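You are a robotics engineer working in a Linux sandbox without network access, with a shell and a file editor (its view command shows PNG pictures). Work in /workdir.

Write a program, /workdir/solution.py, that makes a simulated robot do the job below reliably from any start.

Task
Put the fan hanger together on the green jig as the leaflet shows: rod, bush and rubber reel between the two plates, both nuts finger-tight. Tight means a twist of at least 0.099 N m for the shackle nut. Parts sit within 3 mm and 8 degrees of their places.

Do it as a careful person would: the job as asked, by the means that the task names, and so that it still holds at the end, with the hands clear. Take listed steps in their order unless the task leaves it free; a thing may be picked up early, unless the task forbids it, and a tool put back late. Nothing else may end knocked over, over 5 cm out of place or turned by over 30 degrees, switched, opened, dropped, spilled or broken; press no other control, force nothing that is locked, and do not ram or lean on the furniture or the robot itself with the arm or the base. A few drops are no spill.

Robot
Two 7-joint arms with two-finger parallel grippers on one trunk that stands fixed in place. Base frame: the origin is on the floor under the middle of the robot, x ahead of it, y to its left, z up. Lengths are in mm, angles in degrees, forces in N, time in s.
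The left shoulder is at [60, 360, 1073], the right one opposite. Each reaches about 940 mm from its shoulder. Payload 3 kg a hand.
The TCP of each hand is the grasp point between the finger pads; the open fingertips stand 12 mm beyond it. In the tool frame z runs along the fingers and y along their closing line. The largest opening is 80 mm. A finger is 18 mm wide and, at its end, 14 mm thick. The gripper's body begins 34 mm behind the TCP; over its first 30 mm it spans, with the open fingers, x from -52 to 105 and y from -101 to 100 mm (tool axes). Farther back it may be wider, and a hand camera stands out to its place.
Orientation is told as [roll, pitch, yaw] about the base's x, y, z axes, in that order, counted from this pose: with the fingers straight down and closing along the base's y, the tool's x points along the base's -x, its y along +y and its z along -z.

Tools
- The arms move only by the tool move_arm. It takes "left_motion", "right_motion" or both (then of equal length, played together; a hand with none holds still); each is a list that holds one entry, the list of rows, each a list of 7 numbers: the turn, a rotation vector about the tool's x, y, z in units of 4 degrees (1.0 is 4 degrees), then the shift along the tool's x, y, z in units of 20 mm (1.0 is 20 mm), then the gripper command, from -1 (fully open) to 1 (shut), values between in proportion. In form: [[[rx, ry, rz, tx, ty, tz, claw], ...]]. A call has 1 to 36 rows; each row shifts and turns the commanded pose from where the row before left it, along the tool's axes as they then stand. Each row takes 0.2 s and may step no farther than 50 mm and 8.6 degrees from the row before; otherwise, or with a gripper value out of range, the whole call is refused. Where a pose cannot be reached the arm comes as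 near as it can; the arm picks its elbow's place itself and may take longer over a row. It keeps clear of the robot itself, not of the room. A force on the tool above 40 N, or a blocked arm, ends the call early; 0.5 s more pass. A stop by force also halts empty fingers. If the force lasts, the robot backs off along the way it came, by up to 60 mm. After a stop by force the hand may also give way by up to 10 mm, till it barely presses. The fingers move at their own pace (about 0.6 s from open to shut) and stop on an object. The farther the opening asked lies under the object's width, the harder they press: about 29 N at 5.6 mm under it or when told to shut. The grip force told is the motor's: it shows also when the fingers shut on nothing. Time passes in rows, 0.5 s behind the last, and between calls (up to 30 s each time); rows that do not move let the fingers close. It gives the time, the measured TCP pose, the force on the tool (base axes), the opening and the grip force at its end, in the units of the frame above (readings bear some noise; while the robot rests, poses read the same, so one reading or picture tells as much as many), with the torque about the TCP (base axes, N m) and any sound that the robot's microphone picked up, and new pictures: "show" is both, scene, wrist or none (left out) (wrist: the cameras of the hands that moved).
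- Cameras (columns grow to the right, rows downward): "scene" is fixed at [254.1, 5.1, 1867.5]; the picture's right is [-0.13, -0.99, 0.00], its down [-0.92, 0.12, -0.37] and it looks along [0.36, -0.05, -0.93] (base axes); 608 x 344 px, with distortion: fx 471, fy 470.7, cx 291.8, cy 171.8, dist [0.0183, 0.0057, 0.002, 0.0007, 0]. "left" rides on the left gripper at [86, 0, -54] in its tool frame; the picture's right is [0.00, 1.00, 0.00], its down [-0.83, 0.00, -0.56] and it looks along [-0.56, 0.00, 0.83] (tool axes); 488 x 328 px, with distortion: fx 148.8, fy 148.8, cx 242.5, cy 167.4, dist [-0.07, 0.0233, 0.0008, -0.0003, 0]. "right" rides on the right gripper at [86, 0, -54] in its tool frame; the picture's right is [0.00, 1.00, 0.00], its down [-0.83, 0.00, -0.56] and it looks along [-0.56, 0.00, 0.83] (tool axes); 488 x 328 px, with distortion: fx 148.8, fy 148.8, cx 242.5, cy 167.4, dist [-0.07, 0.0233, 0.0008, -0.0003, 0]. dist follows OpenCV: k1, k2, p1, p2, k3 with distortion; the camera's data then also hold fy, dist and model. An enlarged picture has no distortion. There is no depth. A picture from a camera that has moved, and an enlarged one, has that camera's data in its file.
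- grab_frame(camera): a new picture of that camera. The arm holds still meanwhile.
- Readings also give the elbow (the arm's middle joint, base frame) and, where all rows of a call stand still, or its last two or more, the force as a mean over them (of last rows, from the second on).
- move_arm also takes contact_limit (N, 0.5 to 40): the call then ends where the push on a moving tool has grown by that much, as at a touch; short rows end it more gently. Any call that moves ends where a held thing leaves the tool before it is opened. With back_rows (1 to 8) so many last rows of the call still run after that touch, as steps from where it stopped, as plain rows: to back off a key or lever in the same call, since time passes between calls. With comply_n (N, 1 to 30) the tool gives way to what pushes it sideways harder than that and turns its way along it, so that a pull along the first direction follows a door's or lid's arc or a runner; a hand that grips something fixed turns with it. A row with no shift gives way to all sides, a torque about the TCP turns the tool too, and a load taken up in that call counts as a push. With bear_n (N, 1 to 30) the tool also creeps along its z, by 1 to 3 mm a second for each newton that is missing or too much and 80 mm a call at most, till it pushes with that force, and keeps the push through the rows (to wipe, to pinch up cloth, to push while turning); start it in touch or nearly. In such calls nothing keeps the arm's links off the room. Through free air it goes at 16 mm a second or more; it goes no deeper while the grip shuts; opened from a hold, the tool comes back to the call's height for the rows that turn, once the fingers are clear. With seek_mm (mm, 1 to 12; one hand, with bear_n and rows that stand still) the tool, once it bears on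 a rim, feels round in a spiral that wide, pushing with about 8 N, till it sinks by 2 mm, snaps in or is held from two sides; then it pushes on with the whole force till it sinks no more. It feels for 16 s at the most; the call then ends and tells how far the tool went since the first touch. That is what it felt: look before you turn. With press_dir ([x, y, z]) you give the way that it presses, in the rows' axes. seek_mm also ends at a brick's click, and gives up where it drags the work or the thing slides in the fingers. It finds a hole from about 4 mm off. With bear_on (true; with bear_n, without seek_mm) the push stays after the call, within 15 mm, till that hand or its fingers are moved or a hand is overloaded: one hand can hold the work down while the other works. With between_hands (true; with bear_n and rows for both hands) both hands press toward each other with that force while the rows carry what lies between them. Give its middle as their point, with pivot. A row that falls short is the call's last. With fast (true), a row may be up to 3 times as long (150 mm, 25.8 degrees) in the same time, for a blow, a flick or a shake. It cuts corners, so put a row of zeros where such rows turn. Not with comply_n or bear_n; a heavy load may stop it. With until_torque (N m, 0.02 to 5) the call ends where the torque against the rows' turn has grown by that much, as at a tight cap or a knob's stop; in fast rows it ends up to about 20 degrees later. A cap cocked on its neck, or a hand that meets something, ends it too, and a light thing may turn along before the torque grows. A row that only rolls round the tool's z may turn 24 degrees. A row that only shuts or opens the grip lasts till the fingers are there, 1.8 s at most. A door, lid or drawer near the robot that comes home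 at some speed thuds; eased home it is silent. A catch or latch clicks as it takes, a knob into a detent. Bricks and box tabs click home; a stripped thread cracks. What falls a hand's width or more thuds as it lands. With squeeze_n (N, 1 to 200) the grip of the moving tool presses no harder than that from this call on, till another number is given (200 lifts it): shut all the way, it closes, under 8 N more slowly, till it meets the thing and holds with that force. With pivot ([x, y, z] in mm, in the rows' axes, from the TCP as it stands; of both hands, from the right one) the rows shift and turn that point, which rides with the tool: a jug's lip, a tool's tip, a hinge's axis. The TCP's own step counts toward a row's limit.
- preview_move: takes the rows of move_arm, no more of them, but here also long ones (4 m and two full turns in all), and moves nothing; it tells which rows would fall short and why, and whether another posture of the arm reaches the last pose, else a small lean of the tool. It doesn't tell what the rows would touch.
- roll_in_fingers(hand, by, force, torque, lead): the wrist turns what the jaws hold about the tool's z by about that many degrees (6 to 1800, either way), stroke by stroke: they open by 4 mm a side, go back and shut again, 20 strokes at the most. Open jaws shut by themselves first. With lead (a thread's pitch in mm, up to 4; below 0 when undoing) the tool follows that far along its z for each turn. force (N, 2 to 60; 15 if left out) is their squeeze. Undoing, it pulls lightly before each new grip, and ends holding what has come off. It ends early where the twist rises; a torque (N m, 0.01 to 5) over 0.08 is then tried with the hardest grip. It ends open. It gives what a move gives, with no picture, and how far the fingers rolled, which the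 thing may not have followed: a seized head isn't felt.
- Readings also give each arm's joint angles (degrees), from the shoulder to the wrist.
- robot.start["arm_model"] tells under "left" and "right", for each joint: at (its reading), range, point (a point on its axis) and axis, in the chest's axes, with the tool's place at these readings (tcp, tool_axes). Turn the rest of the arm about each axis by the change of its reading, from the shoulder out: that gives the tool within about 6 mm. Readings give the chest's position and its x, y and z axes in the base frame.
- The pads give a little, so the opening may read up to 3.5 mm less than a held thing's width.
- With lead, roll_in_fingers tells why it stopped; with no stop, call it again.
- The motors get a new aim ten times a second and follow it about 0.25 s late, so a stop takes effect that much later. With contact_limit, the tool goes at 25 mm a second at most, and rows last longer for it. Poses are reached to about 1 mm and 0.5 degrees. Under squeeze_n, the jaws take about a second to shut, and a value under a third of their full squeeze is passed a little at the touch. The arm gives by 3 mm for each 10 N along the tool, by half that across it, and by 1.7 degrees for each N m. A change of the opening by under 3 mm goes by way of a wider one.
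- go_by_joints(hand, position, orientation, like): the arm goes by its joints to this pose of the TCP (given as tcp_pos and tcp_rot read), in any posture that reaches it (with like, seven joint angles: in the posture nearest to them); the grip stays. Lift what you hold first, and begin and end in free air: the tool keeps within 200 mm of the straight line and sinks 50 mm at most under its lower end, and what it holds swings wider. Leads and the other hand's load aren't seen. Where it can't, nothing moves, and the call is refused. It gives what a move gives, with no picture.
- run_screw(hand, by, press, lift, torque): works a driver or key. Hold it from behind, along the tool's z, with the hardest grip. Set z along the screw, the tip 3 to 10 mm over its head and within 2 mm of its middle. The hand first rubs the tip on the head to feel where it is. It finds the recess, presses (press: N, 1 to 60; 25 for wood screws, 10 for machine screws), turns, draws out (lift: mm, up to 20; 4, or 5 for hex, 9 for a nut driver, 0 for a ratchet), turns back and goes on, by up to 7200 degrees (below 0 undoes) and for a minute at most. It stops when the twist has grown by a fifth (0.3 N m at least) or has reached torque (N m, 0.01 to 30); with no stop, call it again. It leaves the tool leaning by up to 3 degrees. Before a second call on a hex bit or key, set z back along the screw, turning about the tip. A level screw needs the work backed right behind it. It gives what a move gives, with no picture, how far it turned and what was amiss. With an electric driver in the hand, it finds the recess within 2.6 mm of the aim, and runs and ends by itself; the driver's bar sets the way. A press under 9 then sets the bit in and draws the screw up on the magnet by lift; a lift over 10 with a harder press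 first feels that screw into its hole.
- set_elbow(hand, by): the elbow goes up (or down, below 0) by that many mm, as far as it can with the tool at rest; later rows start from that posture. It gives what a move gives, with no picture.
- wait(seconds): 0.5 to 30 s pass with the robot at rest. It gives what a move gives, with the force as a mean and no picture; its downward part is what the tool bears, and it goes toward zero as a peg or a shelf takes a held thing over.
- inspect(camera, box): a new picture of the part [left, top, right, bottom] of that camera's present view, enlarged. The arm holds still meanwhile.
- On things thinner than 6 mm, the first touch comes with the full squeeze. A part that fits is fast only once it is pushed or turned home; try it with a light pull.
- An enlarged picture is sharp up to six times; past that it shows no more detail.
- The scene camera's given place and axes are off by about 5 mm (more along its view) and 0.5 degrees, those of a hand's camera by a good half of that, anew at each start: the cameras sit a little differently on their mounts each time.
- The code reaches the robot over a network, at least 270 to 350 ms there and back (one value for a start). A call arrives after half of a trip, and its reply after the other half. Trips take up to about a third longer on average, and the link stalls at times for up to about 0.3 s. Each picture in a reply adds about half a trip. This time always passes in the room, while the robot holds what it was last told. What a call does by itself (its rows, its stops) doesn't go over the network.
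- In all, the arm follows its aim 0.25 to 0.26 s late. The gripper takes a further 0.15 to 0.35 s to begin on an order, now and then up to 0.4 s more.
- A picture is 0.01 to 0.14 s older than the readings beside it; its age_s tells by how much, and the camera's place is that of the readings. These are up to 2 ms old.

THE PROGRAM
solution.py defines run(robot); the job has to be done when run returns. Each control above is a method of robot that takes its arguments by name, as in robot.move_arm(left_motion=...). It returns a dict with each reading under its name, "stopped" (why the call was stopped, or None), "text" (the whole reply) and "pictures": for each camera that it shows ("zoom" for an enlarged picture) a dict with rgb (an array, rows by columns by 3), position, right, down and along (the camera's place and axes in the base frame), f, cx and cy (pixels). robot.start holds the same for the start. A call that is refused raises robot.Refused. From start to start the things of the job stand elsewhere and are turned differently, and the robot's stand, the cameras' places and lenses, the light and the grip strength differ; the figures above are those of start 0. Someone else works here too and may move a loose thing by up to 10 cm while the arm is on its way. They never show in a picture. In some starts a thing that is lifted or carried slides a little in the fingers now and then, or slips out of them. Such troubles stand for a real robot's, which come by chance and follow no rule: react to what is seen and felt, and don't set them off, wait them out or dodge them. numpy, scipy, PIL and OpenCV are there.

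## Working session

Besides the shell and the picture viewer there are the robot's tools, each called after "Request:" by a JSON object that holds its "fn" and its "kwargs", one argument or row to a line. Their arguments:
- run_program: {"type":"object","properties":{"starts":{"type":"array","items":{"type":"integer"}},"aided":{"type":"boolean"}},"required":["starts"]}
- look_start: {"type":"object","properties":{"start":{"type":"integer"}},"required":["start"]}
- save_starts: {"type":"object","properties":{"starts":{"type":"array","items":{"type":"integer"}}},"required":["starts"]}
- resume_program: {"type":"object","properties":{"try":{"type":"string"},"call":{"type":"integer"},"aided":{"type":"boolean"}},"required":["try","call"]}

Start 0 reads:
time_s: 0.0
left_tcp_pos: [508.1, 361.4, 1144.0]
left_tcp_rot: [0.0, 0.0, 0.0]
left_force: [-0.3, -0.3, 0.2]
left_ft_torque: [0.0, -0.02, 0.0]
left_opening: 79.9
left_finger_force: 0.0
left_joint angles: [0.4, -19.9, -0.5, 128.8, -0.2, 71.0, 0.0]
left_elbow: [30.7, 357.7, 1399.5]
right_tcp_pos: [405.8, -62.1, 1114.6]
right_tcp_rot: [0.0, 0.0, 0.0]
right_force: [0.7, 0.3, -0.5]
right_ft_torque: [-0.02, 0.0, -0.01]
right_opening: 80.2
right_finger_force: 0.1
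right_joint angles: [32.3, -17.7, 7.7, 131.1, 2.5, 66.5, 38.6]
right_elbow: [40.0, -360.1, 1401.0]
chest position: [0.1, -0.2, 1073.0]
chest axes: [[1.0, 0.0, 0.0], [0.0, 1.0, 0.0], [0.0, 0.0, 1.0]]
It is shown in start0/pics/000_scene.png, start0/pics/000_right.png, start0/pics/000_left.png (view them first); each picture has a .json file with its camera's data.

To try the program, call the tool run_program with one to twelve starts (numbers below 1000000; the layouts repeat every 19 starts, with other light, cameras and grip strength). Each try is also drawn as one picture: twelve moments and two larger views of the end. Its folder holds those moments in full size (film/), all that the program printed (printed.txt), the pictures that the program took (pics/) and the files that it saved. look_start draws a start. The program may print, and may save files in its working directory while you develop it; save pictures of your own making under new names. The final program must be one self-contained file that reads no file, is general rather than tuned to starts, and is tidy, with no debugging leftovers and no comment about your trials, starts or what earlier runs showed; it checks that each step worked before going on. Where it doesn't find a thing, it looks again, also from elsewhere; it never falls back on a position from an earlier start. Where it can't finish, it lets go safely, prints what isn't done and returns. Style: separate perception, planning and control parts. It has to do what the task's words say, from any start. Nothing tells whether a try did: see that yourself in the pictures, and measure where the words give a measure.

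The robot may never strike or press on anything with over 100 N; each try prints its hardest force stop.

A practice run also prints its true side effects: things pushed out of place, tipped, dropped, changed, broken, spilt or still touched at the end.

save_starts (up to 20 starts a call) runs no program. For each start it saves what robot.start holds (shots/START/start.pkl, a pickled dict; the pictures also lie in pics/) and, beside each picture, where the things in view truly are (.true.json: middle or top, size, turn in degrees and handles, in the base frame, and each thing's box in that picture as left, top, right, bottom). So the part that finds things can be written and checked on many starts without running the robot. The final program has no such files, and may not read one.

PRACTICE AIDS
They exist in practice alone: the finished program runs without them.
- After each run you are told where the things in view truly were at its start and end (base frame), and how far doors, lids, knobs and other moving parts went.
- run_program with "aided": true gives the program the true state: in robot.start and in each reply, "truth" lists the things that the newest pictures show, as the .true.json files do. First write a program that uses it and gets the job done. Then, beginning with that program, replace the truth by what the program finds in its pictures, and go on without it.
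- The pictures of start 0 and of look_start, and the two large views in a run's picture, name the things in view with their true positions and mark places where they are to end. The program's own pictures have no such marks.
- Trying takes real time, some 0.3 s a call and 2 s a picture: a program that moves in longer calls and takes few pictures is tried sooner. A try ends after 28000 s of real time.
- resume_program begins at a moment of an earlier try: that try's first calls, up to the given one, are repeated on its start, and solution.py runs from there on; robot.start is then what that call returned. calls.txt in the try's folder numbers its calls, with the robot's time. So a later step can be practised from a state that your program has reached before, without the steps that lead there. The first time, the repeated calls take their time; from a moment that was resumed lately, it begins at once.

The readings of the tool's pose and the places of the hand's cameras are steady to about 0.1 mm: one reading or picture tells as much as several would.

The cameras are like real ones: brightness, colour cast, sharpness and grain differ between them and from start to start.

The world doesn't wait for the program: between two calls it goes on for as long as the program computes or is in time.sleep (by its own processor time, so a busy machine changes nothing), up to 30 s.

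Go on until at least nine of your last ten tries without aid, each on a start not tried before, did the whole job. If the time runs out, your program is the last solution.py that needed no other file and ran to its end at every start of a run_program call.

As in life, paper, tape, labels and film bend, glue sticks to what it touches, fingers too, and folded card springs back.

```bash
cd /workdir; ls -laR . | head -50; cat start0/pics/*.json; nproc; free -g
```

```text
.:
total 16
drwxr-xr-x  4 agent agent 4096 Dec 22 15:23 .
drwxr-xr-x 22 root  root  4096 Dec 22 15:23 ..
drwxr-xr-x  2 agent agent 4096 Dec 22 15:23 pics
drwxr-xr-x  3 agent agent 4096 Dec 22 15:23 start0

./pics:
total 8
drwxr-xr-x 2 agent agent 4096 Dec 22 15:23 .
drwxr-xr-x 4 agent agent 4096 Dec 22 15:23 ..

./start0:
total 12
drwxr-xr-x 3 agent agent 4096 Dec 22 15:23 .
drwxr-xr-x 4 agent agent 4096 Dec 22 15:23 ..
drwxr-xr-x 2 agent agent 4096 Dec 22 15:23 pics

./start0/pics:
total 744
drwxr-xr-x 2 agent agent   4096 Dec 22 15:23 .
drwxr-xr-x 3 agent agent   4096 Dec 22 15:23 ..
-rw-r--r-- 1 agent agent    270 Jan  1  1970 000_left.json
-rw-r--r-- 1 agent agent 215643 Jan  1  1970 000_left.png
-rw-r--r-- 1 agent agent    271 Jan  1  1970 000_right.json
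-rw-r--r-- 1 agent agent 209250 Jan  1  1970 000_right.png
-rw-r--r-- 1 agent agent    271 Jan  1  1970 000_scene.json
-rw-r--r-- 1 agent agent 309285 Jan  1  1970 000_scene.png
{"position": [421.9, 361.4, 1198.5], "right": [-0.0012, 1.0, -0.0007], "down": [0.8269, 0.0014, 0.5623], "along": [0.5623, 0.0002, -0.8269], "f": 148.8, "cx": 242.5, "cy": 167.4, "fy": 148.8, "dist": [-0.07, 0.0233, 0.0008, -0.0003, 0], "model": "radial", "age_s": 0.03}{"position": [319.1, -62.4, 1169.6], "right": [-0.0013, 1.0, -0.0006], "down": [0.8269, 0.0015, 0.5624], "along": [0.5624, 0.0002, -0.8269], "f": 148.8, "cx": 242.5, "cy": 167.4, "fy": 148.8, "dist": [-0.07, 0.0233, 0.0008, -0.0003, 0], "model": "radial", "age_s": 0.055}{"position": [254.1, 5.1, 1867.5], "right": [-0.1328, -0.9911, 0.0], "down": [-0.9224, 0.1236, -0.3658], "along": [0.3626, -0.0486, -0.9307], "f": 471.0, "cx": 291.8, "cy": 171.8, "fy": 470.7, "dist": [0.0183, 0.0057, 0.002, 0.0007, 0], "model": "radial", "age_s": 0.072}2
               total        used        free      shared  buff/cache   available
Mem:               3           0           3           0           0           3
Swap:              0           0           0
```

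View /workdir/start0/pics/000_scene.png

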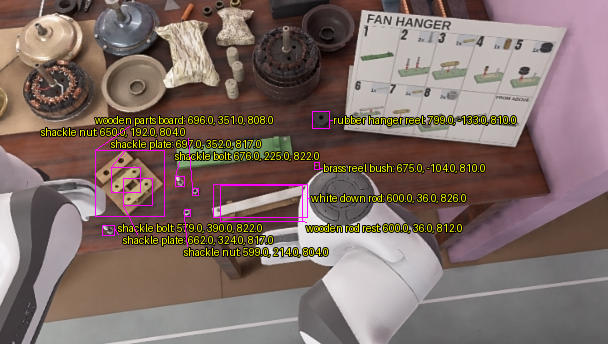

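View /workdir/start0/pics/000_right.png

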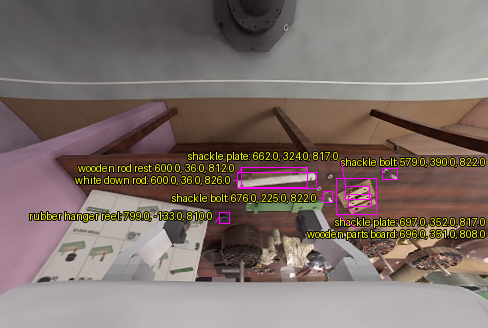

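View /workdir/start0/pics/000_left.png

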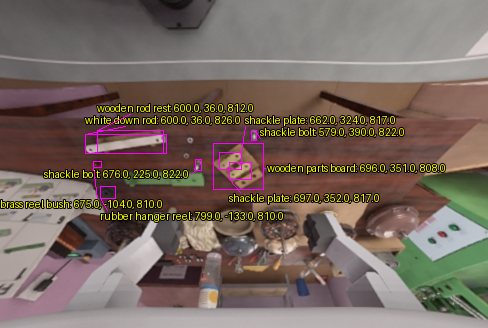

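Request:
{"fn": "save_starts", "kwargs": {
  "starts": [0,1,2,3,4,5,6,7,8,9,10,11,12,13,14,15,16,17,18]
}}

```text
shots/0: start.pkl, pics/000_scene.true.json, pics/000_right.true.json, pics/000_left.true.json
shots/1: start.pkl, pics/000_scene.true.json, pics/000_right.true.json, pics/000_left.true.json
shots/2: start.pkl, pics/000_scene.true.json, pics/000_right.true.json, pics/000_left.true.json
shots/3: start.pkl, pics/000_scene.true.json, pics/000_right.true.json, pics/000_left.true.json
shots/4: start.pkl, pics/000_scene.true.json, pics/000_right.true.json, pics/000_left.true.json
shots/5: start.pkl, pics/000_scene.true.json, pics/000_right.true.json, pics/000_left.true.json
shots/6: start.pkl, pics/000_scene.true.json, pics/000_right.true.json, pics/000_left.true.json
shots/7: start.pkl, pics/000_scene.true.json, pics/000_right.true.json, pics/000_left.true.json
shots/8: start.pkl, pics/000_scene.true.json, pics/000_right.true.json, pics/000_left.true.json
shots/9: start.pkl, pics/000_scene.true.json, pics/000_right.true.json, pics/000_left.true.json
shots/10: start.pkl, pics/000_scene.true.json, pics/000_right.true.json, pics/000_left.true.json
shots/11: start.pkl, pics/000_scene.true.json, pics/000_right.true.json, pics/000_left.true.json
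shots/12: start.pkl, pics/000_scene.true.json, pics/000_right.true.json, pics/000_left.true.json
shots/13: start.pkl, pics/000_scene.true.json, pics/000_right.true.json, pics/000_left.true.json
shots/14: start.pkl, pics/000_scene.true.json, pics/000_right.true.json, pics/000_left.true.json
shots/15: start.pkl, pics/000_scene.true.json, pics/000_right.true.json, pics/000_left.true.json
shots/16: start.pkl, pics/000_scene.true.json, pics/000_right.true.json, pics/000_left.true.json
shots/17: start.pkl, pics/000_scene.true.json, pics/000_right.true.json, pics/000_left.true.json
shots/18: start.pkl, pics/000_scene.true.json, pics/000_right.true.json, pics/000_left.true.json
```

```bash
cd /workdir; ls -R shots | head -30; cat shots/0/pics/*scene.true.json; python3 -c "
import pickle
d=pickle.load(open('shots/0/start.pkl','rb'))
for k,v in d.items():
    if k=='pictures':
        for c,p in v.items(): print(c,{a:(b.shape if a=='rgb' else b) for a,b in p.items()})
    else: print(k,repr(v))
"; python3 -c "import cv2,scipy,numpy,sys;print(cv2.__version__,scipy.__version__,numpy.__version__,sys.version)"; pip list 2>/dev/null
```

```text
shots:
0
1
10
11
12
13
14
15
16
17
18
2
3
4
5
6
7
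8
9

shots/0:
pics
start.pkl

shots/0/pics:
000_left.json
000_left.png
000_left.true.json
000_right.json
{"time_s": 0.0, "things": [{"name": "white down rod", "centre": [600.0, 36.0, 826.0], "size": [230.0, 21.0, 21.0], "yaw": -82.0, "tilt": 0, "foot_top_z": [815.0, 836.0], "box": [213, 184, 307, 217]}, {"name": "shackle bolt", "centre": [676.0, 225.0, 822.0], "size": [15.0, 13.0, 44.0], "yaw": -107.0, "tilt": 0, "foot_top_z": [800.0, 844.0], "box": [175, 176, 184, 186]}, {"name": "shackle plate", "centre": [697.0, 352.0, 817.0], "size": [78.0, 26.0, 3.0], "yaw": -52.0, "tilt": 0, "foot_top_z": [816.0, 819.0], "box": [111, 167, 140, 192]}, {"name": "shackle bolt", "centre": [579.0, 390.0, 822.0], "size": [15.0, 13.0, 44.0], "yaw": -8.0, "tilt": 0, "foot_top_z": [800.0, 844.0], "box": [102, 225, 114, 235]}, {"name": "shackle plate", "centre": [662.0, 324.0, 817.0], "size": [78.0, 26.0, 3.0], "yaw": -52.0, "tilt": 0, "foot_top_z": [816.0, 819.0], "box": [123, 178, 152, 205]}, {"name": "brass reel bush", "centre": [675.0, -104.0, 810.0], "size": [12.0, 12.0, 21.0], "yaw": -116.0, "tilt": 0, "foot_top_z": [800.0, 821.0], "box": [314, 162, 319, 169]}, {"name": "rubber hanger reel", "centre": [799.0, -133.0, 810.0], "size": [40.0, 38.0, 21.0], "yaw": -105.0, "tilt": 0, "foot_top_z": [800.0, 821.0], "box": [312, 111, 329, 128]}, {"name": "shackle nut", "centre": [650.0, 192.0, 804.0], "size": [13.0, 15.0, 9.0], "yaw": 98.0, "tilt": 0, "foot_top_z": [800.0, 809.0], "box": [192, 188, 198, 195]}, {"name": "shackle nut", "centre": [599.0, 214.0, 804.0], "size": [13.0, 15.0, 9.0], "yaw": 83.0, "tilt": 0, "foot_top_z": [800.0, 809.0], "box": [184, 209, 190, 216]}, {"name": "wooden rod rest", "centre": [600.0, 36.0, 812.0], "size": [200.0, 38.0, 24.0], "yaw": -82.0, "tilt": 0, "foot_top_z":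 [800.0, 824.0], "box": [220, 185, 302, 221]}, {"name": "wooden parts board", "centre": [696.0, 351.0, 808.0], "size": [110.0, 131.0, 16.0], "yaw": -52.0, "tilt": 0, "foot_top_z": [800.0, 816.0], "box": [95, 150, 164, 216]}]}stopped None
text 'time_s: 0.0\nleft_tcp_pos: [508.1, 361.4, 1144.0]\nleft_tcp_rot: [0.0, 0.0, 0.0]\nleft_force: [-0.3, -0.3, 0.2]\nleft_ft_torque: [0.0, -0.02, 0.0]\nleft_opening: 79.9\nleft_finger_force: 0.0\nleft_joint angles: [0.4, -19.9, -0.5, 128.8, -0.2, 71.0, 0.0]\nleft_elbow: [30.7, 357.7, 1399.5]\nright_tcp_pos: [405.8, -62.1, 1114.6]\nright_tcp_rot: [0.0, 0.0, 0.0]\nright_force: [0.7, 0.3, -0.5]\nright_ft_torque: [-0.02, 0.0, -0.01]\nright_opening: 80.2\nright_finger_force: 0.1\nright_joint angles: [32.3, -17.7, 7.7, 131.1, 2.5, 66.5, 38.6]\nright_elbow: [40.0, -360.1, 1401.0]\nchest position: [0.1, -0.2, 1073.0]\nchest axes: [[1.0, 0.0, 0.0], [0.0, 1.0, 0.0], [0.0, 0.0, 1.0]]'
time_s 0.0
left_tcp_pos [508.1, 361.4, 1144.0]
left_tcp_rot [0.0, 0.0, 0.0]
left_force [-0.3, -0.3, 0.2]
left_ft_torque [0.0, -0.02, 0.0]
left_opening 79.9
left_finger_force 0.0
left_joint angles [0.4, -19.9, -0.5, 128.8, -0.2, 71.0, 0.0]
left_elbow [30.7, 357.7, 1399.5]
right_tcp_pos [405.8, -62.1, 1114.6]
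right_tcp_rot [0.0, 0.0, 0.0]
right_force [0.7, 0.3, -0.5]
right_ft_torque [-0.02, 0.0, -0.01]
right_opening 80.2
right_finger_force 0.1
right_joint angles [32.3, -17.7, 7.7, 131.1, 2.5, 66.5, 38.6]
right_elbow [40.0, -360.1, 1401.0]
chest position [0.1, -0.2, 1073.0]
chest axes [[1.0, 0.0, 0.0], [0.0, 1.0, 0.0], [0.0, 0.0, 1.0]]
scene {'position': array([ 254.1,    5.1, 1867.5]), 'right': array([-0.1328, -0.9911,  0.    ]), 'down': array([-0.9224,  0.1236, -0.3658]), 'along': array([ 0.3626, -0.0486, -0.9307]), 'f': 471.0, 'cx': 291.8, 'cy': 171.8, 'fy': 470.7, 'dist': array([0.0183, 0.0057, 0.002 , 0.0007, 0.    ]), 'model': 'radial', 'age_s': 0.072, 'rgb': (344, 608, 3)}
right {'position': array([ 319.1,  -62.4, 1169.6]), 'right': array([-1.3e-03,  1.0e+00, -6.0e-04]), 'down': array([0.8269, 0.0015, 0.5624]), 'along': array([ 5.624e-01,  2.000e-04, -8.269e-01]), 'f': 148.8, 'cx': 242.5, 'cy': 167.4, 'fy': 148.8, 'dist': array([-0.07  ,  0.0233,  0.0008, -0.0003,  0.    ]), 'model': 'radial', 'age_s': 0.055, 'rgb': (328, 488, 3)}
left {'position': array([ 421.9,  361.4, 1198.5]), 'right': array([-1.2e-03,  1.0e+00, -7.0e-04]), 'down': array([0.8269, 0.0014, 0.5623]), 'along': array([ 5.623e-01,  2.000e-04, -8.269e-01]), 'f': 148.8, 'cx': 242.5, 'cy': 167.4, 'fy': 148.8, 'dist': array([-0.07  ,  0.0233,  0.0008, -0.0003,  0.    ]), 'model': 'radial', 'age_s': 0.03, 'rgb': (328, 488, 3)}
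arm_model {'left': {'at': [0.39, -19.85, -0.5, 128.85, -0.18, 71.01, -0.02], 'range': [[-164.0, 164.0], [-99.0, 99.0], [-164.0, 164.0], [6.0, 174.0], [-164.0, 164.0], [-33.0, 179.0], [-209.0, 119.0]], 'point': [[60.0, 360.0, 0.0], [60.0, 360.0, 0.0], [-47.3, 360.7, 297.2], [30.3, 360.9, 325.2], [420.2, 361.3, 278.3], [420.2, 361.3, 278.3], [508.2, 361.3, 171.2]], 'axis': [[0.0, 0.0, -1.0], [0.0068, 1.0, 0.0], [0.3396, -0.0023, -0.9406], [-0.0013, 1.0, -0.0029], [-0.9455, -0.0003, 0.3255], [-0.0003, 1.0, 0.0], [0.0001, 0.0, 1.0]], 'slides': [False, False, False, False, False, False, False], 'tcp': [508.2, 361.3, 71.2], 'tool_axes': [[-1.0, 0.0001, 0.0001], [0.0001, 1.0, 0.0], [-0.0001, 0.0, -1.0]]}, 'right': {'at': [32.34, -17.73, 7.67, 131.07, 2.54, 66.54, 38.64], 'range': [[-164.0, 164.0], [-99.0, 99.0], [-164.0, 164.0], [6.0, 174.0], [-164.0, 164.0], [-33.0, 179.0], [-209.0, 119.0]], 'point': [[60.0, -360.0, 0.0], [60.0, -360.0, 0.0], [-21.3, -411.5, 301.0], [38.6, -360.5, 325.9], [337.1, -117.2, 248.6], [337.1, -117.2, 248.6], [405.8, -62.3, 141.6]], 'axis': [[0.0, 0.0, 1.0], [-0.535, 0.8449, 0.0], [-0.2573, -0.163, 0.9525], [-0.6376, 0.7693, -0.0407], [0.7165, 0.5728, -0.3982], [-0.6244, 0.7811, 0.0001], [-0.0001, 0.0, -1.0]], 'slides': [False, False, False, False, False, False, False], 'tcp': [405.8, -62.3, 41.6], 'tool_axes': [[-1.0, 0.0, 0.0001], [0.0, 1.0, 0.0], [-0.0001, 0.0, -1.0]]}}
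4.12.0 1.16.1 2.3.5 3.13.15 (main, Aug  5 2026, 12:25:43) [GCC 15.3.0]
```

```bash
cd /workdir; mkdir -p v; python3 -c "
import cv2,numpy as np
for k,rng in enumerate([range(0,6),range(6,12),range(12,19)]):
    ims=[cv2.imread(f'shots/{i}/pics/000_scene.png') for i in rng]
    for i,im in zip(rng,ims): cv2.putText(im,str(i),(5,335),0,1,(0,255,255),2)
    if len(ims)%2: ims.append(ims[0]*0)
    cv2.imwrite(f'v/all{k}.png',np.vstack([np.hstack(ims[j:j+2]) for j in range(0,len(ims),2)]))
"
python3 -c "
import json,pickle
for i in range(19):
    d=pickle.load(open(f'shots/{i}/start.pkl','rb'))
    print(i,d['left_tcp_pos'],d['left_tcp_rot'],d['right_tcp_pos'],d['right_tcp_rot'],d['chest position'],d['pictures']['scene']['position'],d['pictures']['scene']['f'],d['pictures']['left']['f'])
    s={}
    for c in ['scene','left','right']:
        for t in json.load(open(f'shots/{i}/pics/000_{c}.true.json'))['things']:
            s.setdefault((t['name'].split()[-1],tuple(int(x) for x in t['centre']),int(t['yaw'])),[]).append(c[0])
    print('   ',' '.join(f'{k[0]}{k[1]}@{k[2]}'.replace(' ','')+('' if 's' in v else '!') for k,v in sorted(s.items())))
"; python3 -c "import torch" ; which gcc g++ cc
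```

```text
0 [508.1, 361.4, 1144.0] [0.0, 0.0, 0.0] [405.8, -62.1, 1114.6] [0.0, 0.0, 0.0] [0.1, -0.2, 1073.0] [ 254.1    5.1 1867.5] 471.0 148.8
    board(696,351,808)@-52 bolt(579,390,822)@-8 bolt(676,225,822)@-107 bush(675,-104,810)@-116 nut(599,214,804)@83 nut(650,192,804)@98 plate(662,324,817)@-52 plate(697,352,817)@-52 reel(799,-133,810)@-105 rest(600,36,812)@-82 rod(600,36,826)@-82
1 [525.6, 225.9, 1107.0] [0.0, 0.0, 0.0] [637.9, -200.9, 1078.9] [0.0, 0.0, 0.0] [0.1, -0.1, 1072.9] [ -62.3 -766.  1579. ] 471.0 148.8
    board(597,216,808)@-119 bolt(445,60,822)@-55 bolt(634,109,822)@127 bush(528,-155,810)@-16 capacitor(755,-70,827)@-130 capacitor(805,-90,827)@160 nut(494,28,804)@-74 nut(514,96,804)@118 plate(559,237,817)@-119 plate(598,215,817)@-119 reel(632,-270,810)@118 ring(795,-215,813)@90 ring(795,-215,839)@100 ring(795,-215,865)@110 rod(459,-146,826)@-88 stator(795,-215,919)@90
2 [514.0, 280.1, 1065.0] [0.0, 0.0, 0.0] [497.9, -186.4, 1105.0] [0.0, 0.0, 0.0] [-0.0, -0.0, 1073.2] [  97.  -649.2 1710.2] 471.0 148.8
    board(610,296,808)@-98 bolt(547,3,822)@9 bolt(591,82,822)@-180 bush(582,-300,810)@-82 nut(620,164,804)@-67 nut(634,127,804)@108 plate(567,303,817)@-98 plate(611,296,817)@-98 reel(691,-237,810)@116 rest(611,-67,812)@-86 rod(611,-67,826)@-86 stator(895,-165,919)@90
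3 [474.2, 252.7, 1072.5] [0.0, 0.0, 0.0] [632.2, -203.9, 1135.4] [0.0, 0.0, 0.0] [-0.1, -0.0, 1073.1] [ -17.7 -728.7 1515.3] 471.0 148.8
    board(620,234,808)@-75 bolt(468,283,822)@126 bolt(745,7,822)@103 bush(684,-233,810)@-120 capacitor(805,-20,827)@-130 nut(483,113,804)@-173 nut(525,138,804)@89 plate(578,223,817)@-75 plate(621,234,817)@-75 reel(620,-222,810)@-116 rest(518,-54,812)@-112 ring(845,-165,813)@90 ring(845,-165,839)@100 ring(845,-165,865)@110 rod(518,-54,826)@-112 stator(845,-165,919)@90
4 [560.9, 170.6, 1065.4] [0.0, 0.0, 0.0] [558.3, -233.3, 1069.7] [0.0, 0.0, 0.0] [-0.0, 0.1, 1073.2] [  85.6 -890.6 1448.8] 471.0 148.8
    board(744,175,808)@-122 bolt(710,-73,822)@5 bolt(872,59,822)@-25 bush(812,-279,810)@142 nut(636,-38,804)@-145 nut(714,46,804)@110 plate(707,198,817)@-122 plate(745,175,817)@-122 reel(714,-268,810)@-71 rest(651,-181,812)@-88 rod(651,-181,826)@-88
5 [562.3, 277.2, 1130.8] [0.0, 0.0, 0.0] [541.5, -207.4, 1148.3] [0.0, 0.0, 0.0] [-0.1, 0.0, 1073.1] [  80.2 -731.5 1500.7] 471.0 148.8
    board(759,253,808)@-78 bolt(795,12,827)@-29 bolt(830,3,822)@-165 bush(738,-103,810)@-32 nut(652,86,804)@69 nut(730,111,804)@102 plate(716,244,817)@-78 plate(760,253,817)@-78 reel(817,-206,810)@-97 rest(672,-53,812)@-77 rod(672,-53,826)@-77
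6 [557.8, 280.5, 1108.0] [0.0, 0.0, 0.0] [582.7, -331.8, 1067.7] [0.0, 0.0, 0.0] [0.0, -0.0, 1072.9] [ 131.8 -806.2 1573.4] 471.0 148.8
    board(693,170,808)@-100 bolt(530,235,822)@35 bolt(580,281,822)@-64 bush(537,-170,810)@143 leaflet(758,-564,933)@-104 nut(529,77,804)@81 nut(591,29,804)@-79 plate(650,178,817)@-100 plate(695,170,817)@-100 reel(745,-269,810)@45 rest(616,-126,812)@-90 ring(895,-215,813)@90 ring(895,-215,839)@100 ring(895,-215,865)@110 rod(616,-126,826)@-90 stator(895,-215,919)@90
7 [474.6, 204.0, 1097.2] [0.0, 0.0, 0.0] [586.1, -311.0, 1079.8] [0.0, 0.0, 0.1] [0.1, 0.0, 1073.0] [  72.2 -744.8 1624.3] 471.0 148.8
    board(710,236,808)@-73 bolt(600,285,822)@-4 bolt(623,52,805)@79 bush(628,-217,810)@-73 leaflet(758,-564,933)@-104 nut(546,34,804)@-130 nut(595,97,804)@-65 plate(669,223,817)@-73 plate(712,237,817)@-73 reel(752,-240,810)@142 rest(543,-162,812)@-85 ring(895,-215,813)@90 ring(895,-215,839)@100 ring(895,-215,865)@110 rod(543,-162,826)@-85 stator(895,-215,919)@90
8 [467.6, 264.8, 1104.5] [0.0, 0.0, 0.0] [543.2, -202.3, 1087.6] [0.0, 0.0, 0.0] [-0.0, -0.0, 1072.9] [ 261.7  551.  2081.8] 419.0 148.8
    board(707,294,808)@-113 bolt(786,139,822)@73 bolt(866,19,822)@93 nut(640,150,804)@-56 plate(667,311,817)@-113 plate(709,293,817)@-113 reel(846,-218,810)@-95 rest(654,-142,812)@-80 rod(654,-142,826)@-80
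9 [477.2, 190.0, 1116.5] [0.0, 0.0, 0.0] [586.0, -285.2, 1078.1] [0.0, 0.0, 0.0] [0.1, -0.0, 1073.0] [ 180.2  651.9 1351.5] 461.5 148.8
    board(639,252,808)@-94 bolt(580,-44,822)@-68 bolt(710,13,822)@165 bush(473,-276,810)@-95 leaflet(710,-565,933)@-103 nut(490,78,804)@68 nut(561,73,804)@12 plate(596,255,817)@-94 plate(641,252,817)@-94 reel(624,-279,810)@-108 rest(529,-151,812)@-92 ring(845,-215,813)@90 ring(845,-215,839)@100 ring(845,-215,865)@110 rod(529,-151,826)@-92 stator(845,-215,919)@90
10 [646.8, 233.6, 1043.1] [0.0, 0.0, 0.0] [551.3, -205.9, 1062.2] [0.0, 0.0, 0.0] [0.1, 0.0, 1072.7] [  50.9 -783.  1535.7] 471.0 148.8
    board(685,235,808)@-81 bolt(599,7,822)@-19 bolt(747,-44,827)@-40 bush(709,-266,810)@3 cover(948,358,818)@90 cover(953,175,817)@90 nut(675,130,804)@59 nut(722,143,804)@62 plate(642,228,817)@-81 plate(686,235,817)@-81 reel(756,-288,810)@-103 rest(663,-99,812)@-87 ring(945,-215,865)@110 rod(663,-99,826)@-87 stator(945,-215,919)@90 stator(948,358,879)@100
11 [565.2, 375.6, 1064.2] [0.0, 0.0, 0.0] [536.8, -155.3, 1134.3] [0.0, 0.0, 0.0] [0.0, -0.0, 1073.0] [ 310.3  786.6 1124.4] 471.0 148.8
    board(705,295,808)@-90 bolt(621,178,822)@-37 bolt(828,310,822)@169 bush(667,-233,810)@-112 nut(707,171,804)@61 nut(763,210,804)@102 plate(662,295,817)@-90 plate(707,295,817)@-90 reel(660,-180,810)@-95 rest(690,-36,812)@-62 rod(690,-36,826)@-62
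12 [505.7, 203.1, 1127.5] [0.0, 0.0, 0.0] [580.4, -339.7, 1151.8] [0.0, 0.0, 0.0] [0.0, -0.1, 1072.9] [  43.8 -875.1 1459.3] 471.0 148.8
    board(748,202,808)@-73 bolt(569,-7,822)@-146 bolt(596,-158,822)@-148 bush(611,-323,810)@23 leaflet(808,-615,933)@-104 nut(658,-30,804)@-144 plate(707,189,817)@-73 plate(749,202,817)@-73 reel(757,-299,810)@92 rest(660,-196,812)@-97 rod(660,-196,826)@-97
13 [527.8, 352.8, 1055.9] [0.0, 0.0, 0.0] [514.8, -150.7, 1099.9] [0.0, 0.0, 0.0] [0.1, 0.1, 1073.0] [ 259.6  831.4 1211.7] 471.0 148.8
    board(573,331,808)@-89 bolt(640,228,822)@-15 bolt(726,258,822)@-96 bush(612,-173,810)@-84 leaflet(758,-465,933)@-104 nut(588,138,804)@65 nut(663,280,804)@83 plate(530,331,817)@-89 plate(575,331,817)@-89 reel(728,-171,810)@-90 rest(531,-54,812)@-92 ring(895,-115,865)@110 rod(531,-54,826)@-92 stator(895,-115,919)@90 stator(898,458,879)@100
14 [528.5, 339.3, 1049.6] [0.0, 0.0, 0.0] [581.0, -201.7, 1124.8] [-0.1, -0.1, 0.0] [0.1, -0.0, 1073.1] [ 208.3 -719.6 1606.2] 471.0 148.8
    board(702,287,808)@-94 bolt(808,193,822)@34 bolt(808,304,822)@-164 bush(650,-222,810)@-73 leaflet(858,-464,933)@-104 nut(649,68,804)@56 nut(674,155,804)@114 plate(659,290,817)@-94 plate(703,287,817)@-94 reel(806,-150,810)@-119 rest(704,-43,812)@-84 rod(704,-43,826)@-84
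15 [563.8, 282.2, 1088.0] [0.0, 0.0, 0.0] [615.5, -154.1, 1080.1] [0.0, 0.0, 0.0] [-0.2, -0.1, 1073.0] [ 175.4 -787.8 1604.9] 454.2 148.8
    board(652,249,808)@-94 bolt(565,113,822)@169 bolt(710,103,822)@38 bush(629,-263,810)@2 capacitor(805,-20,827)@-130 nut(474,0,804)@126 nut(499,58,804)@1 plate(609,252,817)@-94 plate(653,249,817)@-94 reel(696,-228,810)@-140 rest(558,-46,812)@-80 ring(845,-165,813)@90 ring(845,-165,839)@100 ring(845,-165,865)@110 rod(558,-46,826)@-80 stator(845,-165,919)@90
16 [588.8, 287.1, 1134.0] [0.0, 0.0, 0.1] [515.0, -181.1, 1148.9] [0.0, 0.0, 0.0] [-0.0, 0.1, 1073.0] [ 142.5 -856.6 1515.1] 431.4 148.8
    board(731,227,808)@-107 bolt(664,108,822)@109 bolt(775,394,822)@-73 bush(616,-249,810)@-114 nut(614,131,804)@100 plate(690,240,817)@-107 plate(733,227,817)@-107 reel(753,-218,810)@-93 rest(625,-64,812)@-112 rod(625,-64,826)@-112
17 [542.2, 308.9, 1124.7] [0.0, 0.0, 0.0] [624.5, -137.0, 1143.6] [0.0, 0.0, 0.0] [0.0, 0.2, 1073.0] [ 112.1  613.2 1459.9] 444.7 148.8
    board(613,275,808)@-115 bolt(476,94,822)@-136 bolt(703,87,822)@-70 bush(485,-211,810)@-73 capacitor(805,-20,827)@-130 nut(514,111,804)@24 nut(543,169,804)@-4 plate(573,294,817)@-115 plate(614,275,817)@-115 reel(655,-212,810)@-48 rest(561,-78,812)@-75 ring(845,-165,813)@90 ring(845,-165,839)@100 ring(845,-165,865)@110 rod(561,-78,826)@-75 stator(845,-165,919)@90
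18 [538.4, 358.0, 1103.0] [0.0, 0.0, 0.0] [687.1, -51.4, 1053.1] [0.0, 0.0, 0.0] [0.0, -0.1, 1073.0] [ 237.9  847.6 1126.8] 471.0 148.8
    board(593,339,808)@-101 bolt(474,317,822)@-101 bolt(550,238,822)@-120 bush(487,-140,810)@-159 capacitor(805,80,827)@-130 capacitor(855,60,827)@160 nut(508,186,804)@-77 nut(581,178,804)@124 plate(550,348,817)@-101 plate(594,339,817)@-101 reel(684,-131,810)@-99 ring(845,-65,813)@90 ring(845,-65,839)@100 ring(845,-65,865)@110 rod(513,38,826)@-82 stator(845,-65,919)@90Traceback (most recent call last):
  File "<string>", line 1, in <module>
    import torch
ModuleNotFoundError: No module named 'torch'
which: no gcc in (/usr/local/sbin:/usr/local/bin:/usr/sbin:/usr/bin:/sbin:/bin)
which: no g++ in (/usr/local/sbin:/usr/local/bin:/usr/sbin:/usr/bin:/sbin:/bin)
which: no cc in (/usr/local/sbin:/usr/local/bin:/usr/sbin:/usr/bin:/sbin:/bin)
```

View /workdir/v/all0.png

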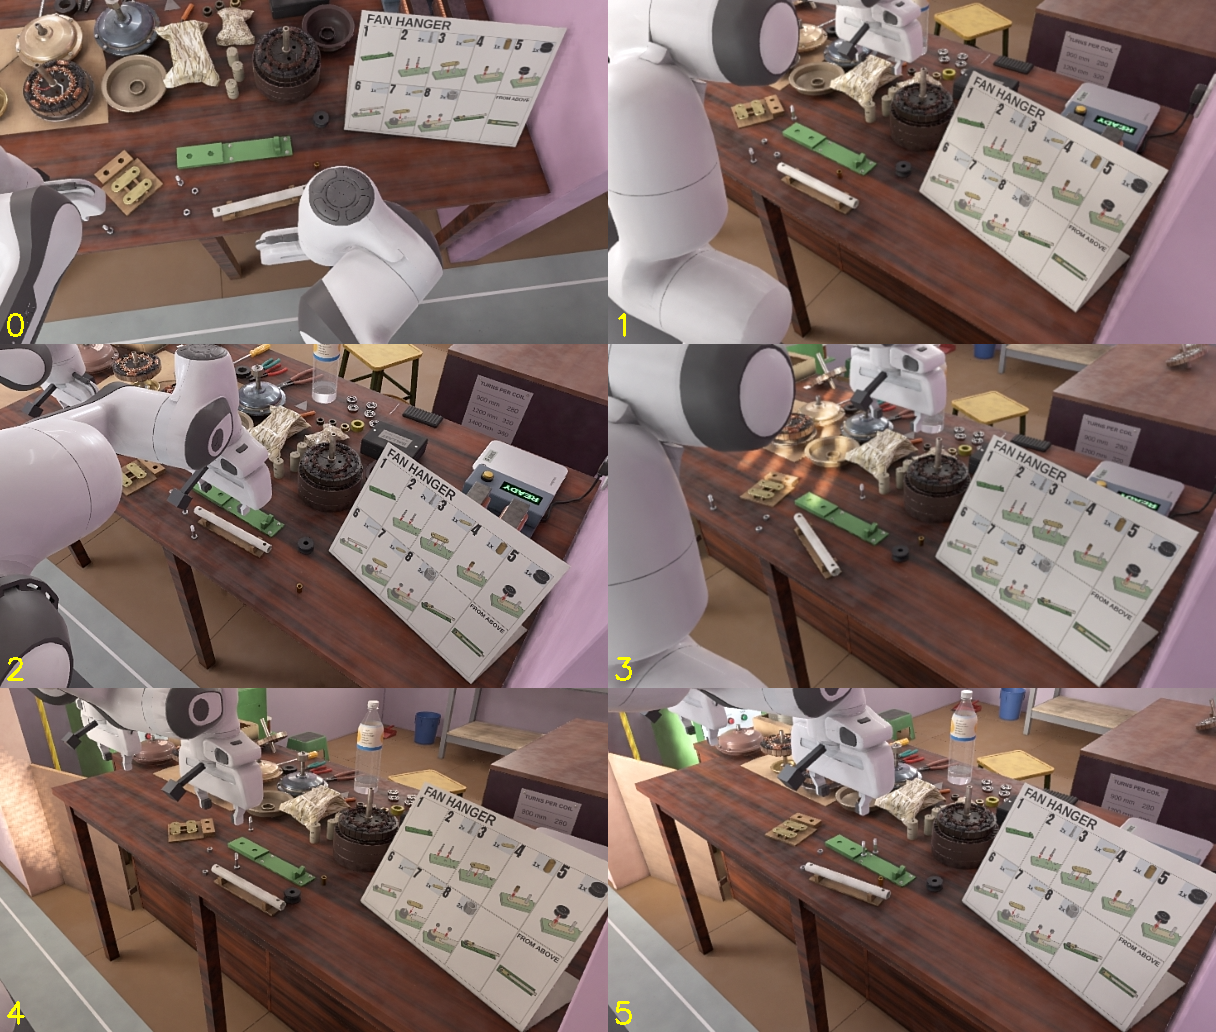

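View /workdir/v/all1.png

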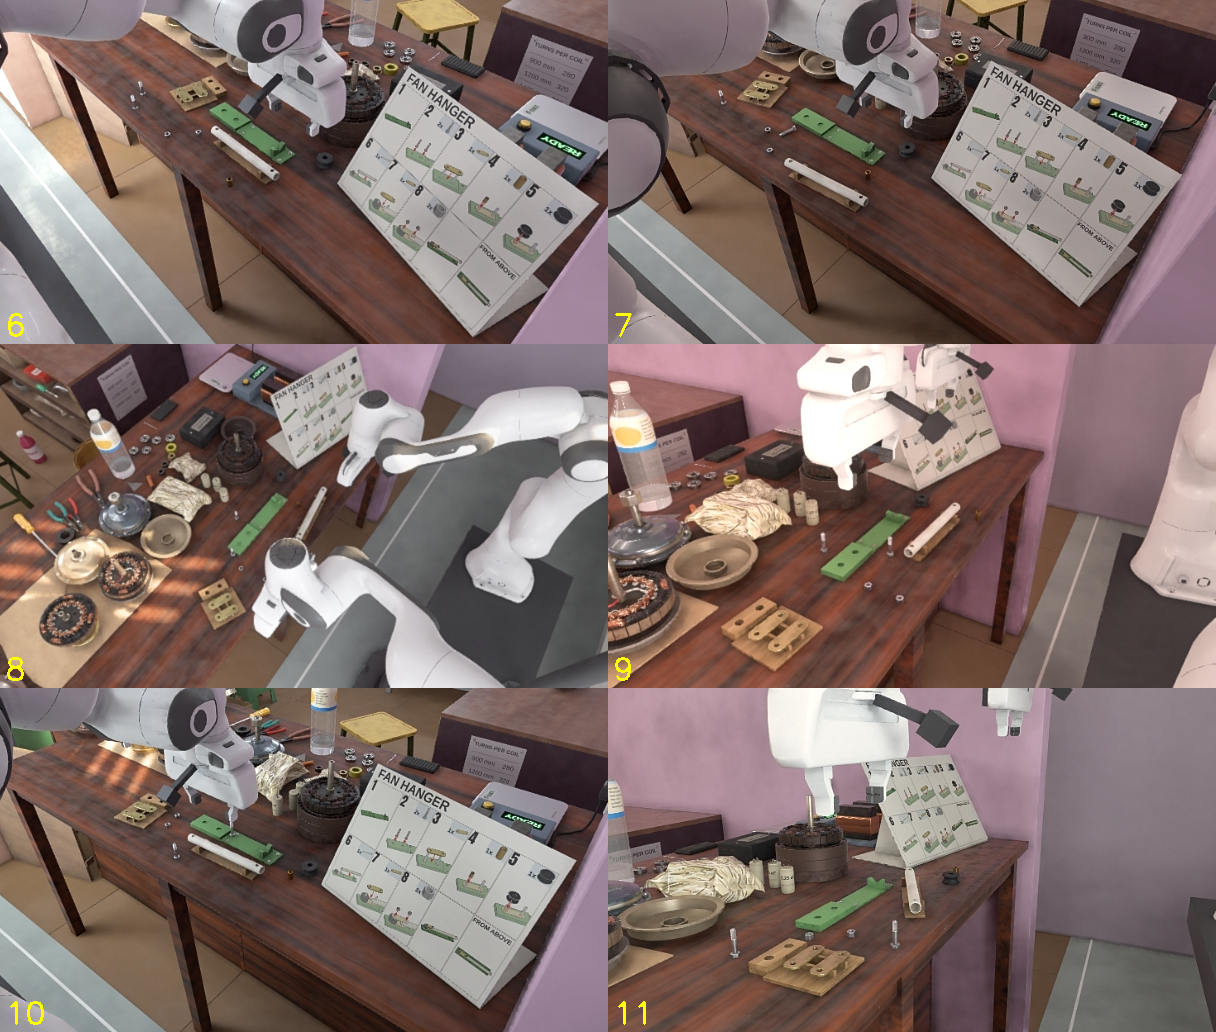

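View /workdir/v/all2.png

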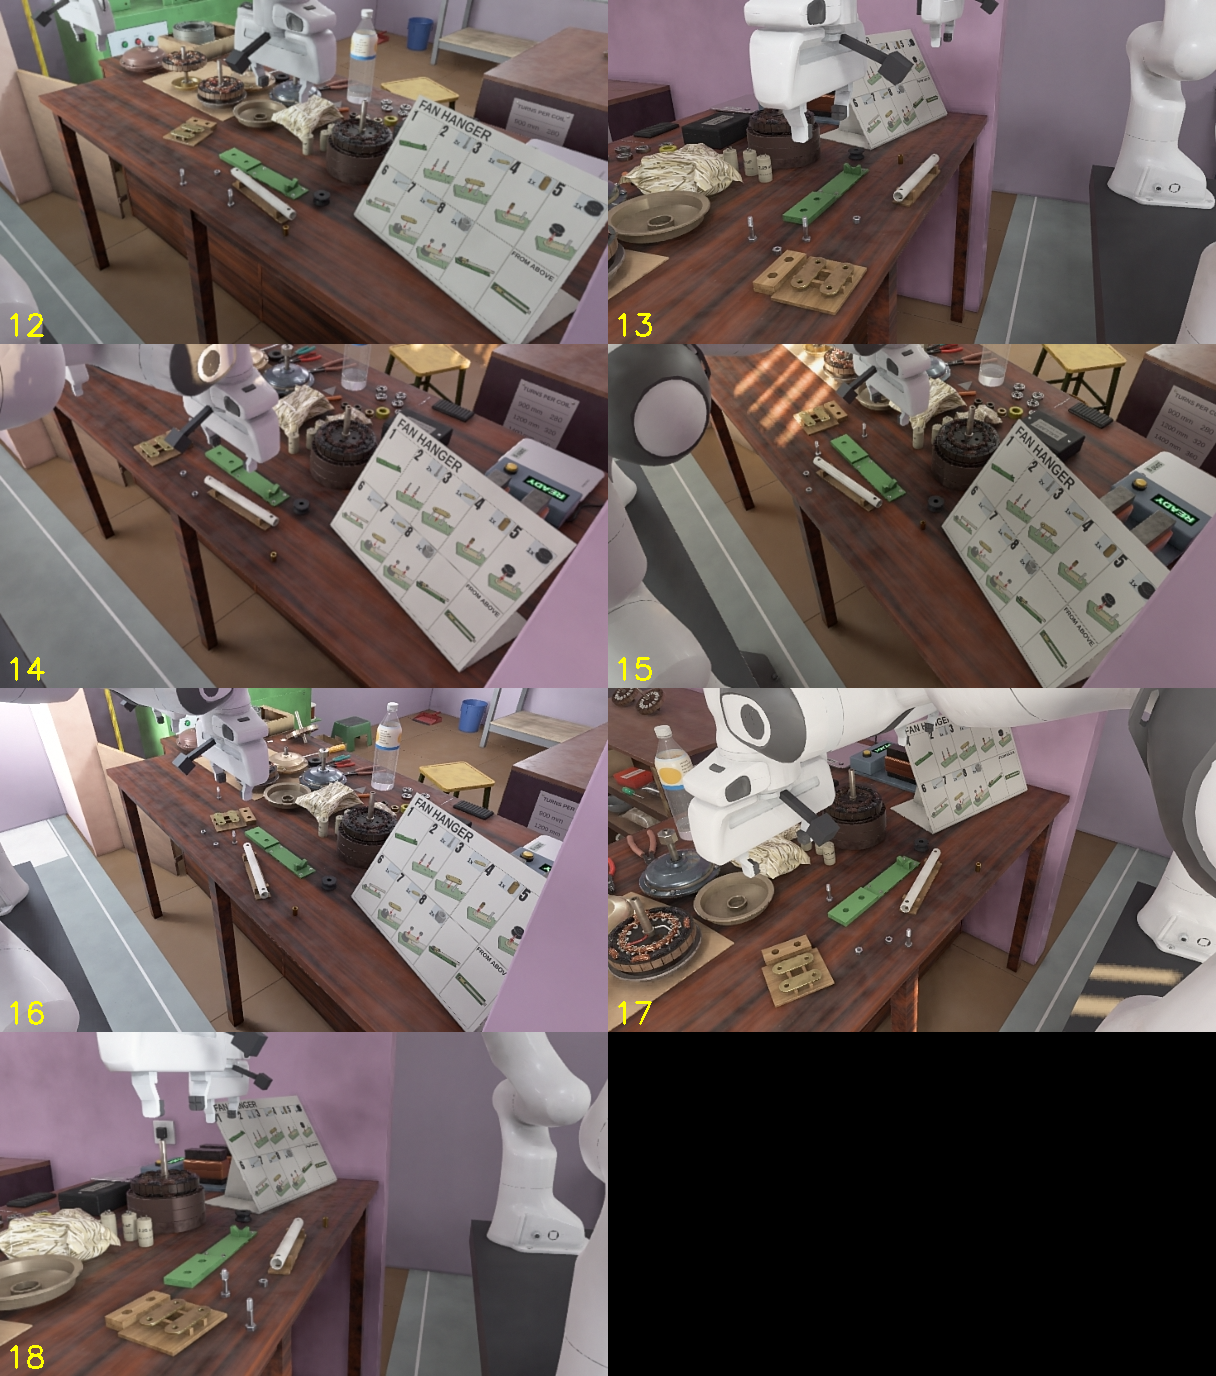

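```bash
cd /workdir; cat > solution.py <<'EOF'
import numpy as np, pickle, time
from scipy.spatial.transform import Rotation as Rot
R0=np.diag([-1.,1,-1])
def Rof(rpy): return Rot.from_euler('xyz',rpy,degrees=True).as_matrix()@R0
class A:
    def __init__(s,robot): s.r=robot; s.last=robot.start; s.g={'left':-1,'right':-1}
    def pose(s,h): return np.array(s.last[h+'_tcp_pos']),Rof(s.last[h+'_tcp_rot'])
    def go(s,h,p,R,step=40,**kw):
        p0,Ra=s.pose(h); p=np.array(p,float)
        rv=Rot.from_matrix(Ra.T@R).as_rotvec()
        n=max(1,int(np.ceil(max(np.linalg.norm(p-p0)/step,np.degrees(np.linalg.norm(rv))/8))))
        rows=[];Rc=Ra
        for i in range(n):
            rows.append([*(np.degrees(rv)/n/4),*(Rc.T@(p-p0)/n/20),s.g[h]])
            Rc=Rc@Rot.from_rotvec(rv/n).as_matrix()
        s.last=s.r.move_arm(**{h+'_motion':[[[float(x) for x in r] for r in rows]]},**kw)
        print(h,p,s.last[h+'_tcp_pos'],s.last[h+'_tcp_rot'],s.last['stopped'],s.last['time_s'])
def run(robot):
    print([x for x in dir(robot) if not x.startswith('_')])
    a=A(robot)
    out=[]
    def ins(c,b):
        r=robot.inspect(camera=c,box=b); z=r['pictures']['zoom']; out.append(z)
        print(c,b,{k:(v.shape if k=='rgb' else v) for k,v in z.items()})
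        return r
    r=ins('scene',[340,0,575,150]); print(r.keys(),r['text'])
    for b in ([350,20,450,85],[420,25,520,95],[470,28,570,98],[342,75,442,140],[440,85,540,150],[165,120,305,200],[85,140,210,240]): ins('scene',b)
    a.go('right',[500,-300,1050],Rof([0,0,0]))
    print(a.last['text'])
    a.go('left',[720,140,900],Rof([0,0,10]),show='wrist'); out.append(a.last['pictures']['left'])
    ins('left',[180,60,300,180])
    ins('left',[60,60,200,180])
    ins('left',[0,0,488,328])
    a.go('left',[690,340,900],Rof([0,0,30]),show='wrist'); out.append(a.last['pictures']['left'])
    ins('left',[160,50,330,220])
    a.go('left',[610,80,900],Rof([0,0,0]),show='wrist'); out.append(a.last['pictures']['left'])
    ins('left',[250,80,400,200])
    ins('left',[60,80,210,200])
    a.go('left',[500,300,1000],Rof([0,0,0]))
    a.go('right',[720,-110,900],Rof([0,0,0]),show='wrist'); out.append(a.last['pictures']['right'])
    ins('right',[170,70,290,220])
    pickle.dump(out,open('out.pkl','wb'))
EOF
```

```text
(no output)
```

Request:
{"fn": "run_program", "kwargs": {
  "starts": [0],
  "aided": true
}}

```text
start 0: the program ran to its end; ended at 22 s after 21 calls; force stops 0; side effects: none; picture: runs/002_start0/film.png
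truly, at the start (base frame, mm): white down rod middle [600.0, 36.0, 826.0], turned -82.0 degrees; shackle bolt middle [676.0, 225.0, 822.0], turned -107.0 degrees; shackle plate middle [697.0, 352.0, 817.0], turned -52.0 degrees; shackle bolt middle [579.0, 390.0, 822.0], turned -8.0 degrees; shackle plate middle [662.0, 324.0, 817.0], turned -52.0 degrees; brass reel bush middle [675.0, -104.0, 810.0], turned -116.0 degrees; rubber hanger reel middle [799.0, -133.0, 810.0], turned -105.0 degrees; shackle nut middle [650.0, 192.0, 804.0], turned 98.0 degrees; shackle nut middle [599.0, 214.0, 804.0], turned 83.0 degrees; wooden rod rest middle [600.0, 36.0, 812.0], turned -82.0 degrees; wooden parts board middle [696.0, 351.0, 808.0], turned -52.0 degrees
truly, at the end (base frame, mm): white down rod middle [600.0, 36.0, 826.0], turned -82.0 degrees; shackle bolt middle [676.0, 225.0, 822.0], turned -107.0 degrees; shackle plate middle [697.0, 352.0, 817.0], turned -52.0 degrees; shackle bolt middle [579.0, 390.0, 822.0], turned -8.0 degrees; shackle plate middle [662.0, 324.0, 817.0], turned -52.0 degrees; brass reel bush middle [675.0, -104.0, 810.0], turned -116.0 degrees; rubber hanger reel middle [799.0, -133.0, 810.0], turned -105.0 degrees; shackle nut middle [650.0, 192.0, 804.0], turned 98.0 degrees; shackle nut middle [599.0, 214.0, 804.0], turned 83.0 degrees; wooden rod rest middle [600.0, 36.0, 812.0], turned -82.0 degrees; burnt stator middle [945.0, -65.0, 919.0], turned 90.0 degrees; scorched rotor ring middle [945.0, -65.0, 865.0], turned 110.0 degrees; scorched rotor ring middle [945.0, -65.0, 839.0], turned 100.0 degrees; scorched rotor ring middle [945.0, -65.0, 813.0], turned 90.0 degrees; spent capacitor middle [905.0, 80.0, 827.0], turned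 -130.0 degrees; wooden parts board middle [696.0, 351.0, 808.0], turned -52.0 degrees
ht joints allow a turn about the tool's z of: [110.0, -260.0]
chest position: [-0.0, -0.1, 1073.0]
chest axes: [[1.0, -0.0001, 0.0], [0.0001, 1.0, -0.0001], [0.0, 0.0001, 1.0]]
left [720. 140. 900.] [719.9, 139.0, 900.6] [0.1, 0.0, 9.9] None 8.7
left [180, 60, 300, 180] {'position': array([635. , 124.4, 954.1]), 'right': array([-1.728e-01,  9.849e-01, -3.000e-04]), 'down': array([0.8135, 0.1429, 0.5638]), 'along': array([ 0.5554,  0.0972, -0.8259]), 'f': 390.3, 'cx': 250.7, 'cy': 293.9, 'age_s': 0.043, 'rgb': (327, 488, 3)}
left [60, 60, 200, 180] {'position': array([635. , 124.3, 954.1]), 'right': array([-1.730e-01,  9.849e-01, -4.000e-04]), 'down': array([0.8133, 0.1432, 0.5639]), 'along': array([ 0.5555,  0.0973, -0.8258]), 'f': 385.3, 'cx': 548.1, 'cy': 293.5, 'age_s': 0.036, 'rgb': (327, 488, 3)}
left [0, 0, 488, 328] {'position': array([635. , 124.3, 954.1]), 'right': array([-1.731e-01,  9.849e-01, -4.000e-04]), 'down': array([0.8133, 0.1432, 0.5639]), 'along': array([ 0.5555,  0.0973, -0.8258]), 'f': 140.8, 'cx': 242.5, 'cy': 167.6, 'age_s': 0.032, 'rgb': (327, 488, 3)}
left [690. 340. 900.] [688.7, 339.6, 899.3] [-0.4, 0.0, 30.0] None 12.2
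left [160, 50, 330, 220] {'position': array([614.2, 297.4, 953.6]), 'right': array([-0.5008,  0.8655, -0.0044]), 'down': array([0.7142, 0.4161, 0.5629]), 'along': array([ 0.4889,  0.2788, -0.8265]), 'f': 274.0, 'cx': 238.8, 'cy': 227.8, 'age_s': 0.042, 'rgb': (327, 488, 3)}
left [610.  80. 900.] [610.5, 83.0, 896.7] [0.2, 0.0, 0.2] None 15.1
left [250, 80, 400, 200] {'position': array([524.4,  83.1, 951.2]), 'right': array([-0.0052,  1.    ,  0.0017]), 'down': array([0.8268, 0.0034, 0.5626]), 'along': array([ 0.5626,  0.0043, -0.8268]), 'f': 384.3, 'cx': 19.0, 'cy': 239.1, 'age_s': 0.049, 'rgb': (327, 488, 3)}
left [60, 80, 210, 200] {'position': array([524.5,  83.2, 951.1]), 'right': array([-0.0054,  1.    ,  0.0017]), 'down': array([0.8268, 0.0035, 0.5625]), 'along': array([ 0.5625,  0.0044, -0.8268]), 'f': 386.8, 'cx': 536.4, 'cy': 238.8, 'age_s': 0.035, 'rgb': (327, 488, 3)}
left [ 500.  300. 1000.] [499.3, 297.9, 1002.8] [-0.1, 0.1, 0.0] None 18.3
right [ 720. -110.  900.] [719.4, -110.2, 902.5] [-0.1, 0.2, 0.0] None 20.9
right [170, 70, 290, 220] {'position': array([ 632.8, -110.1,  957.3]), 'right': array([-1.5e-03,  1.0e+00, -6.0e-04]), 'down': array([0.8273, 0.0016, 0.5617]), 'along': array([ 5.617e-01,  4.000e-04, -8.273e-01]), 'f': 313.8, 'cx': 271.6, 'cy': 213.9, 'age_s': 0.057, 'rgb': (327, 488, 3)}
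```

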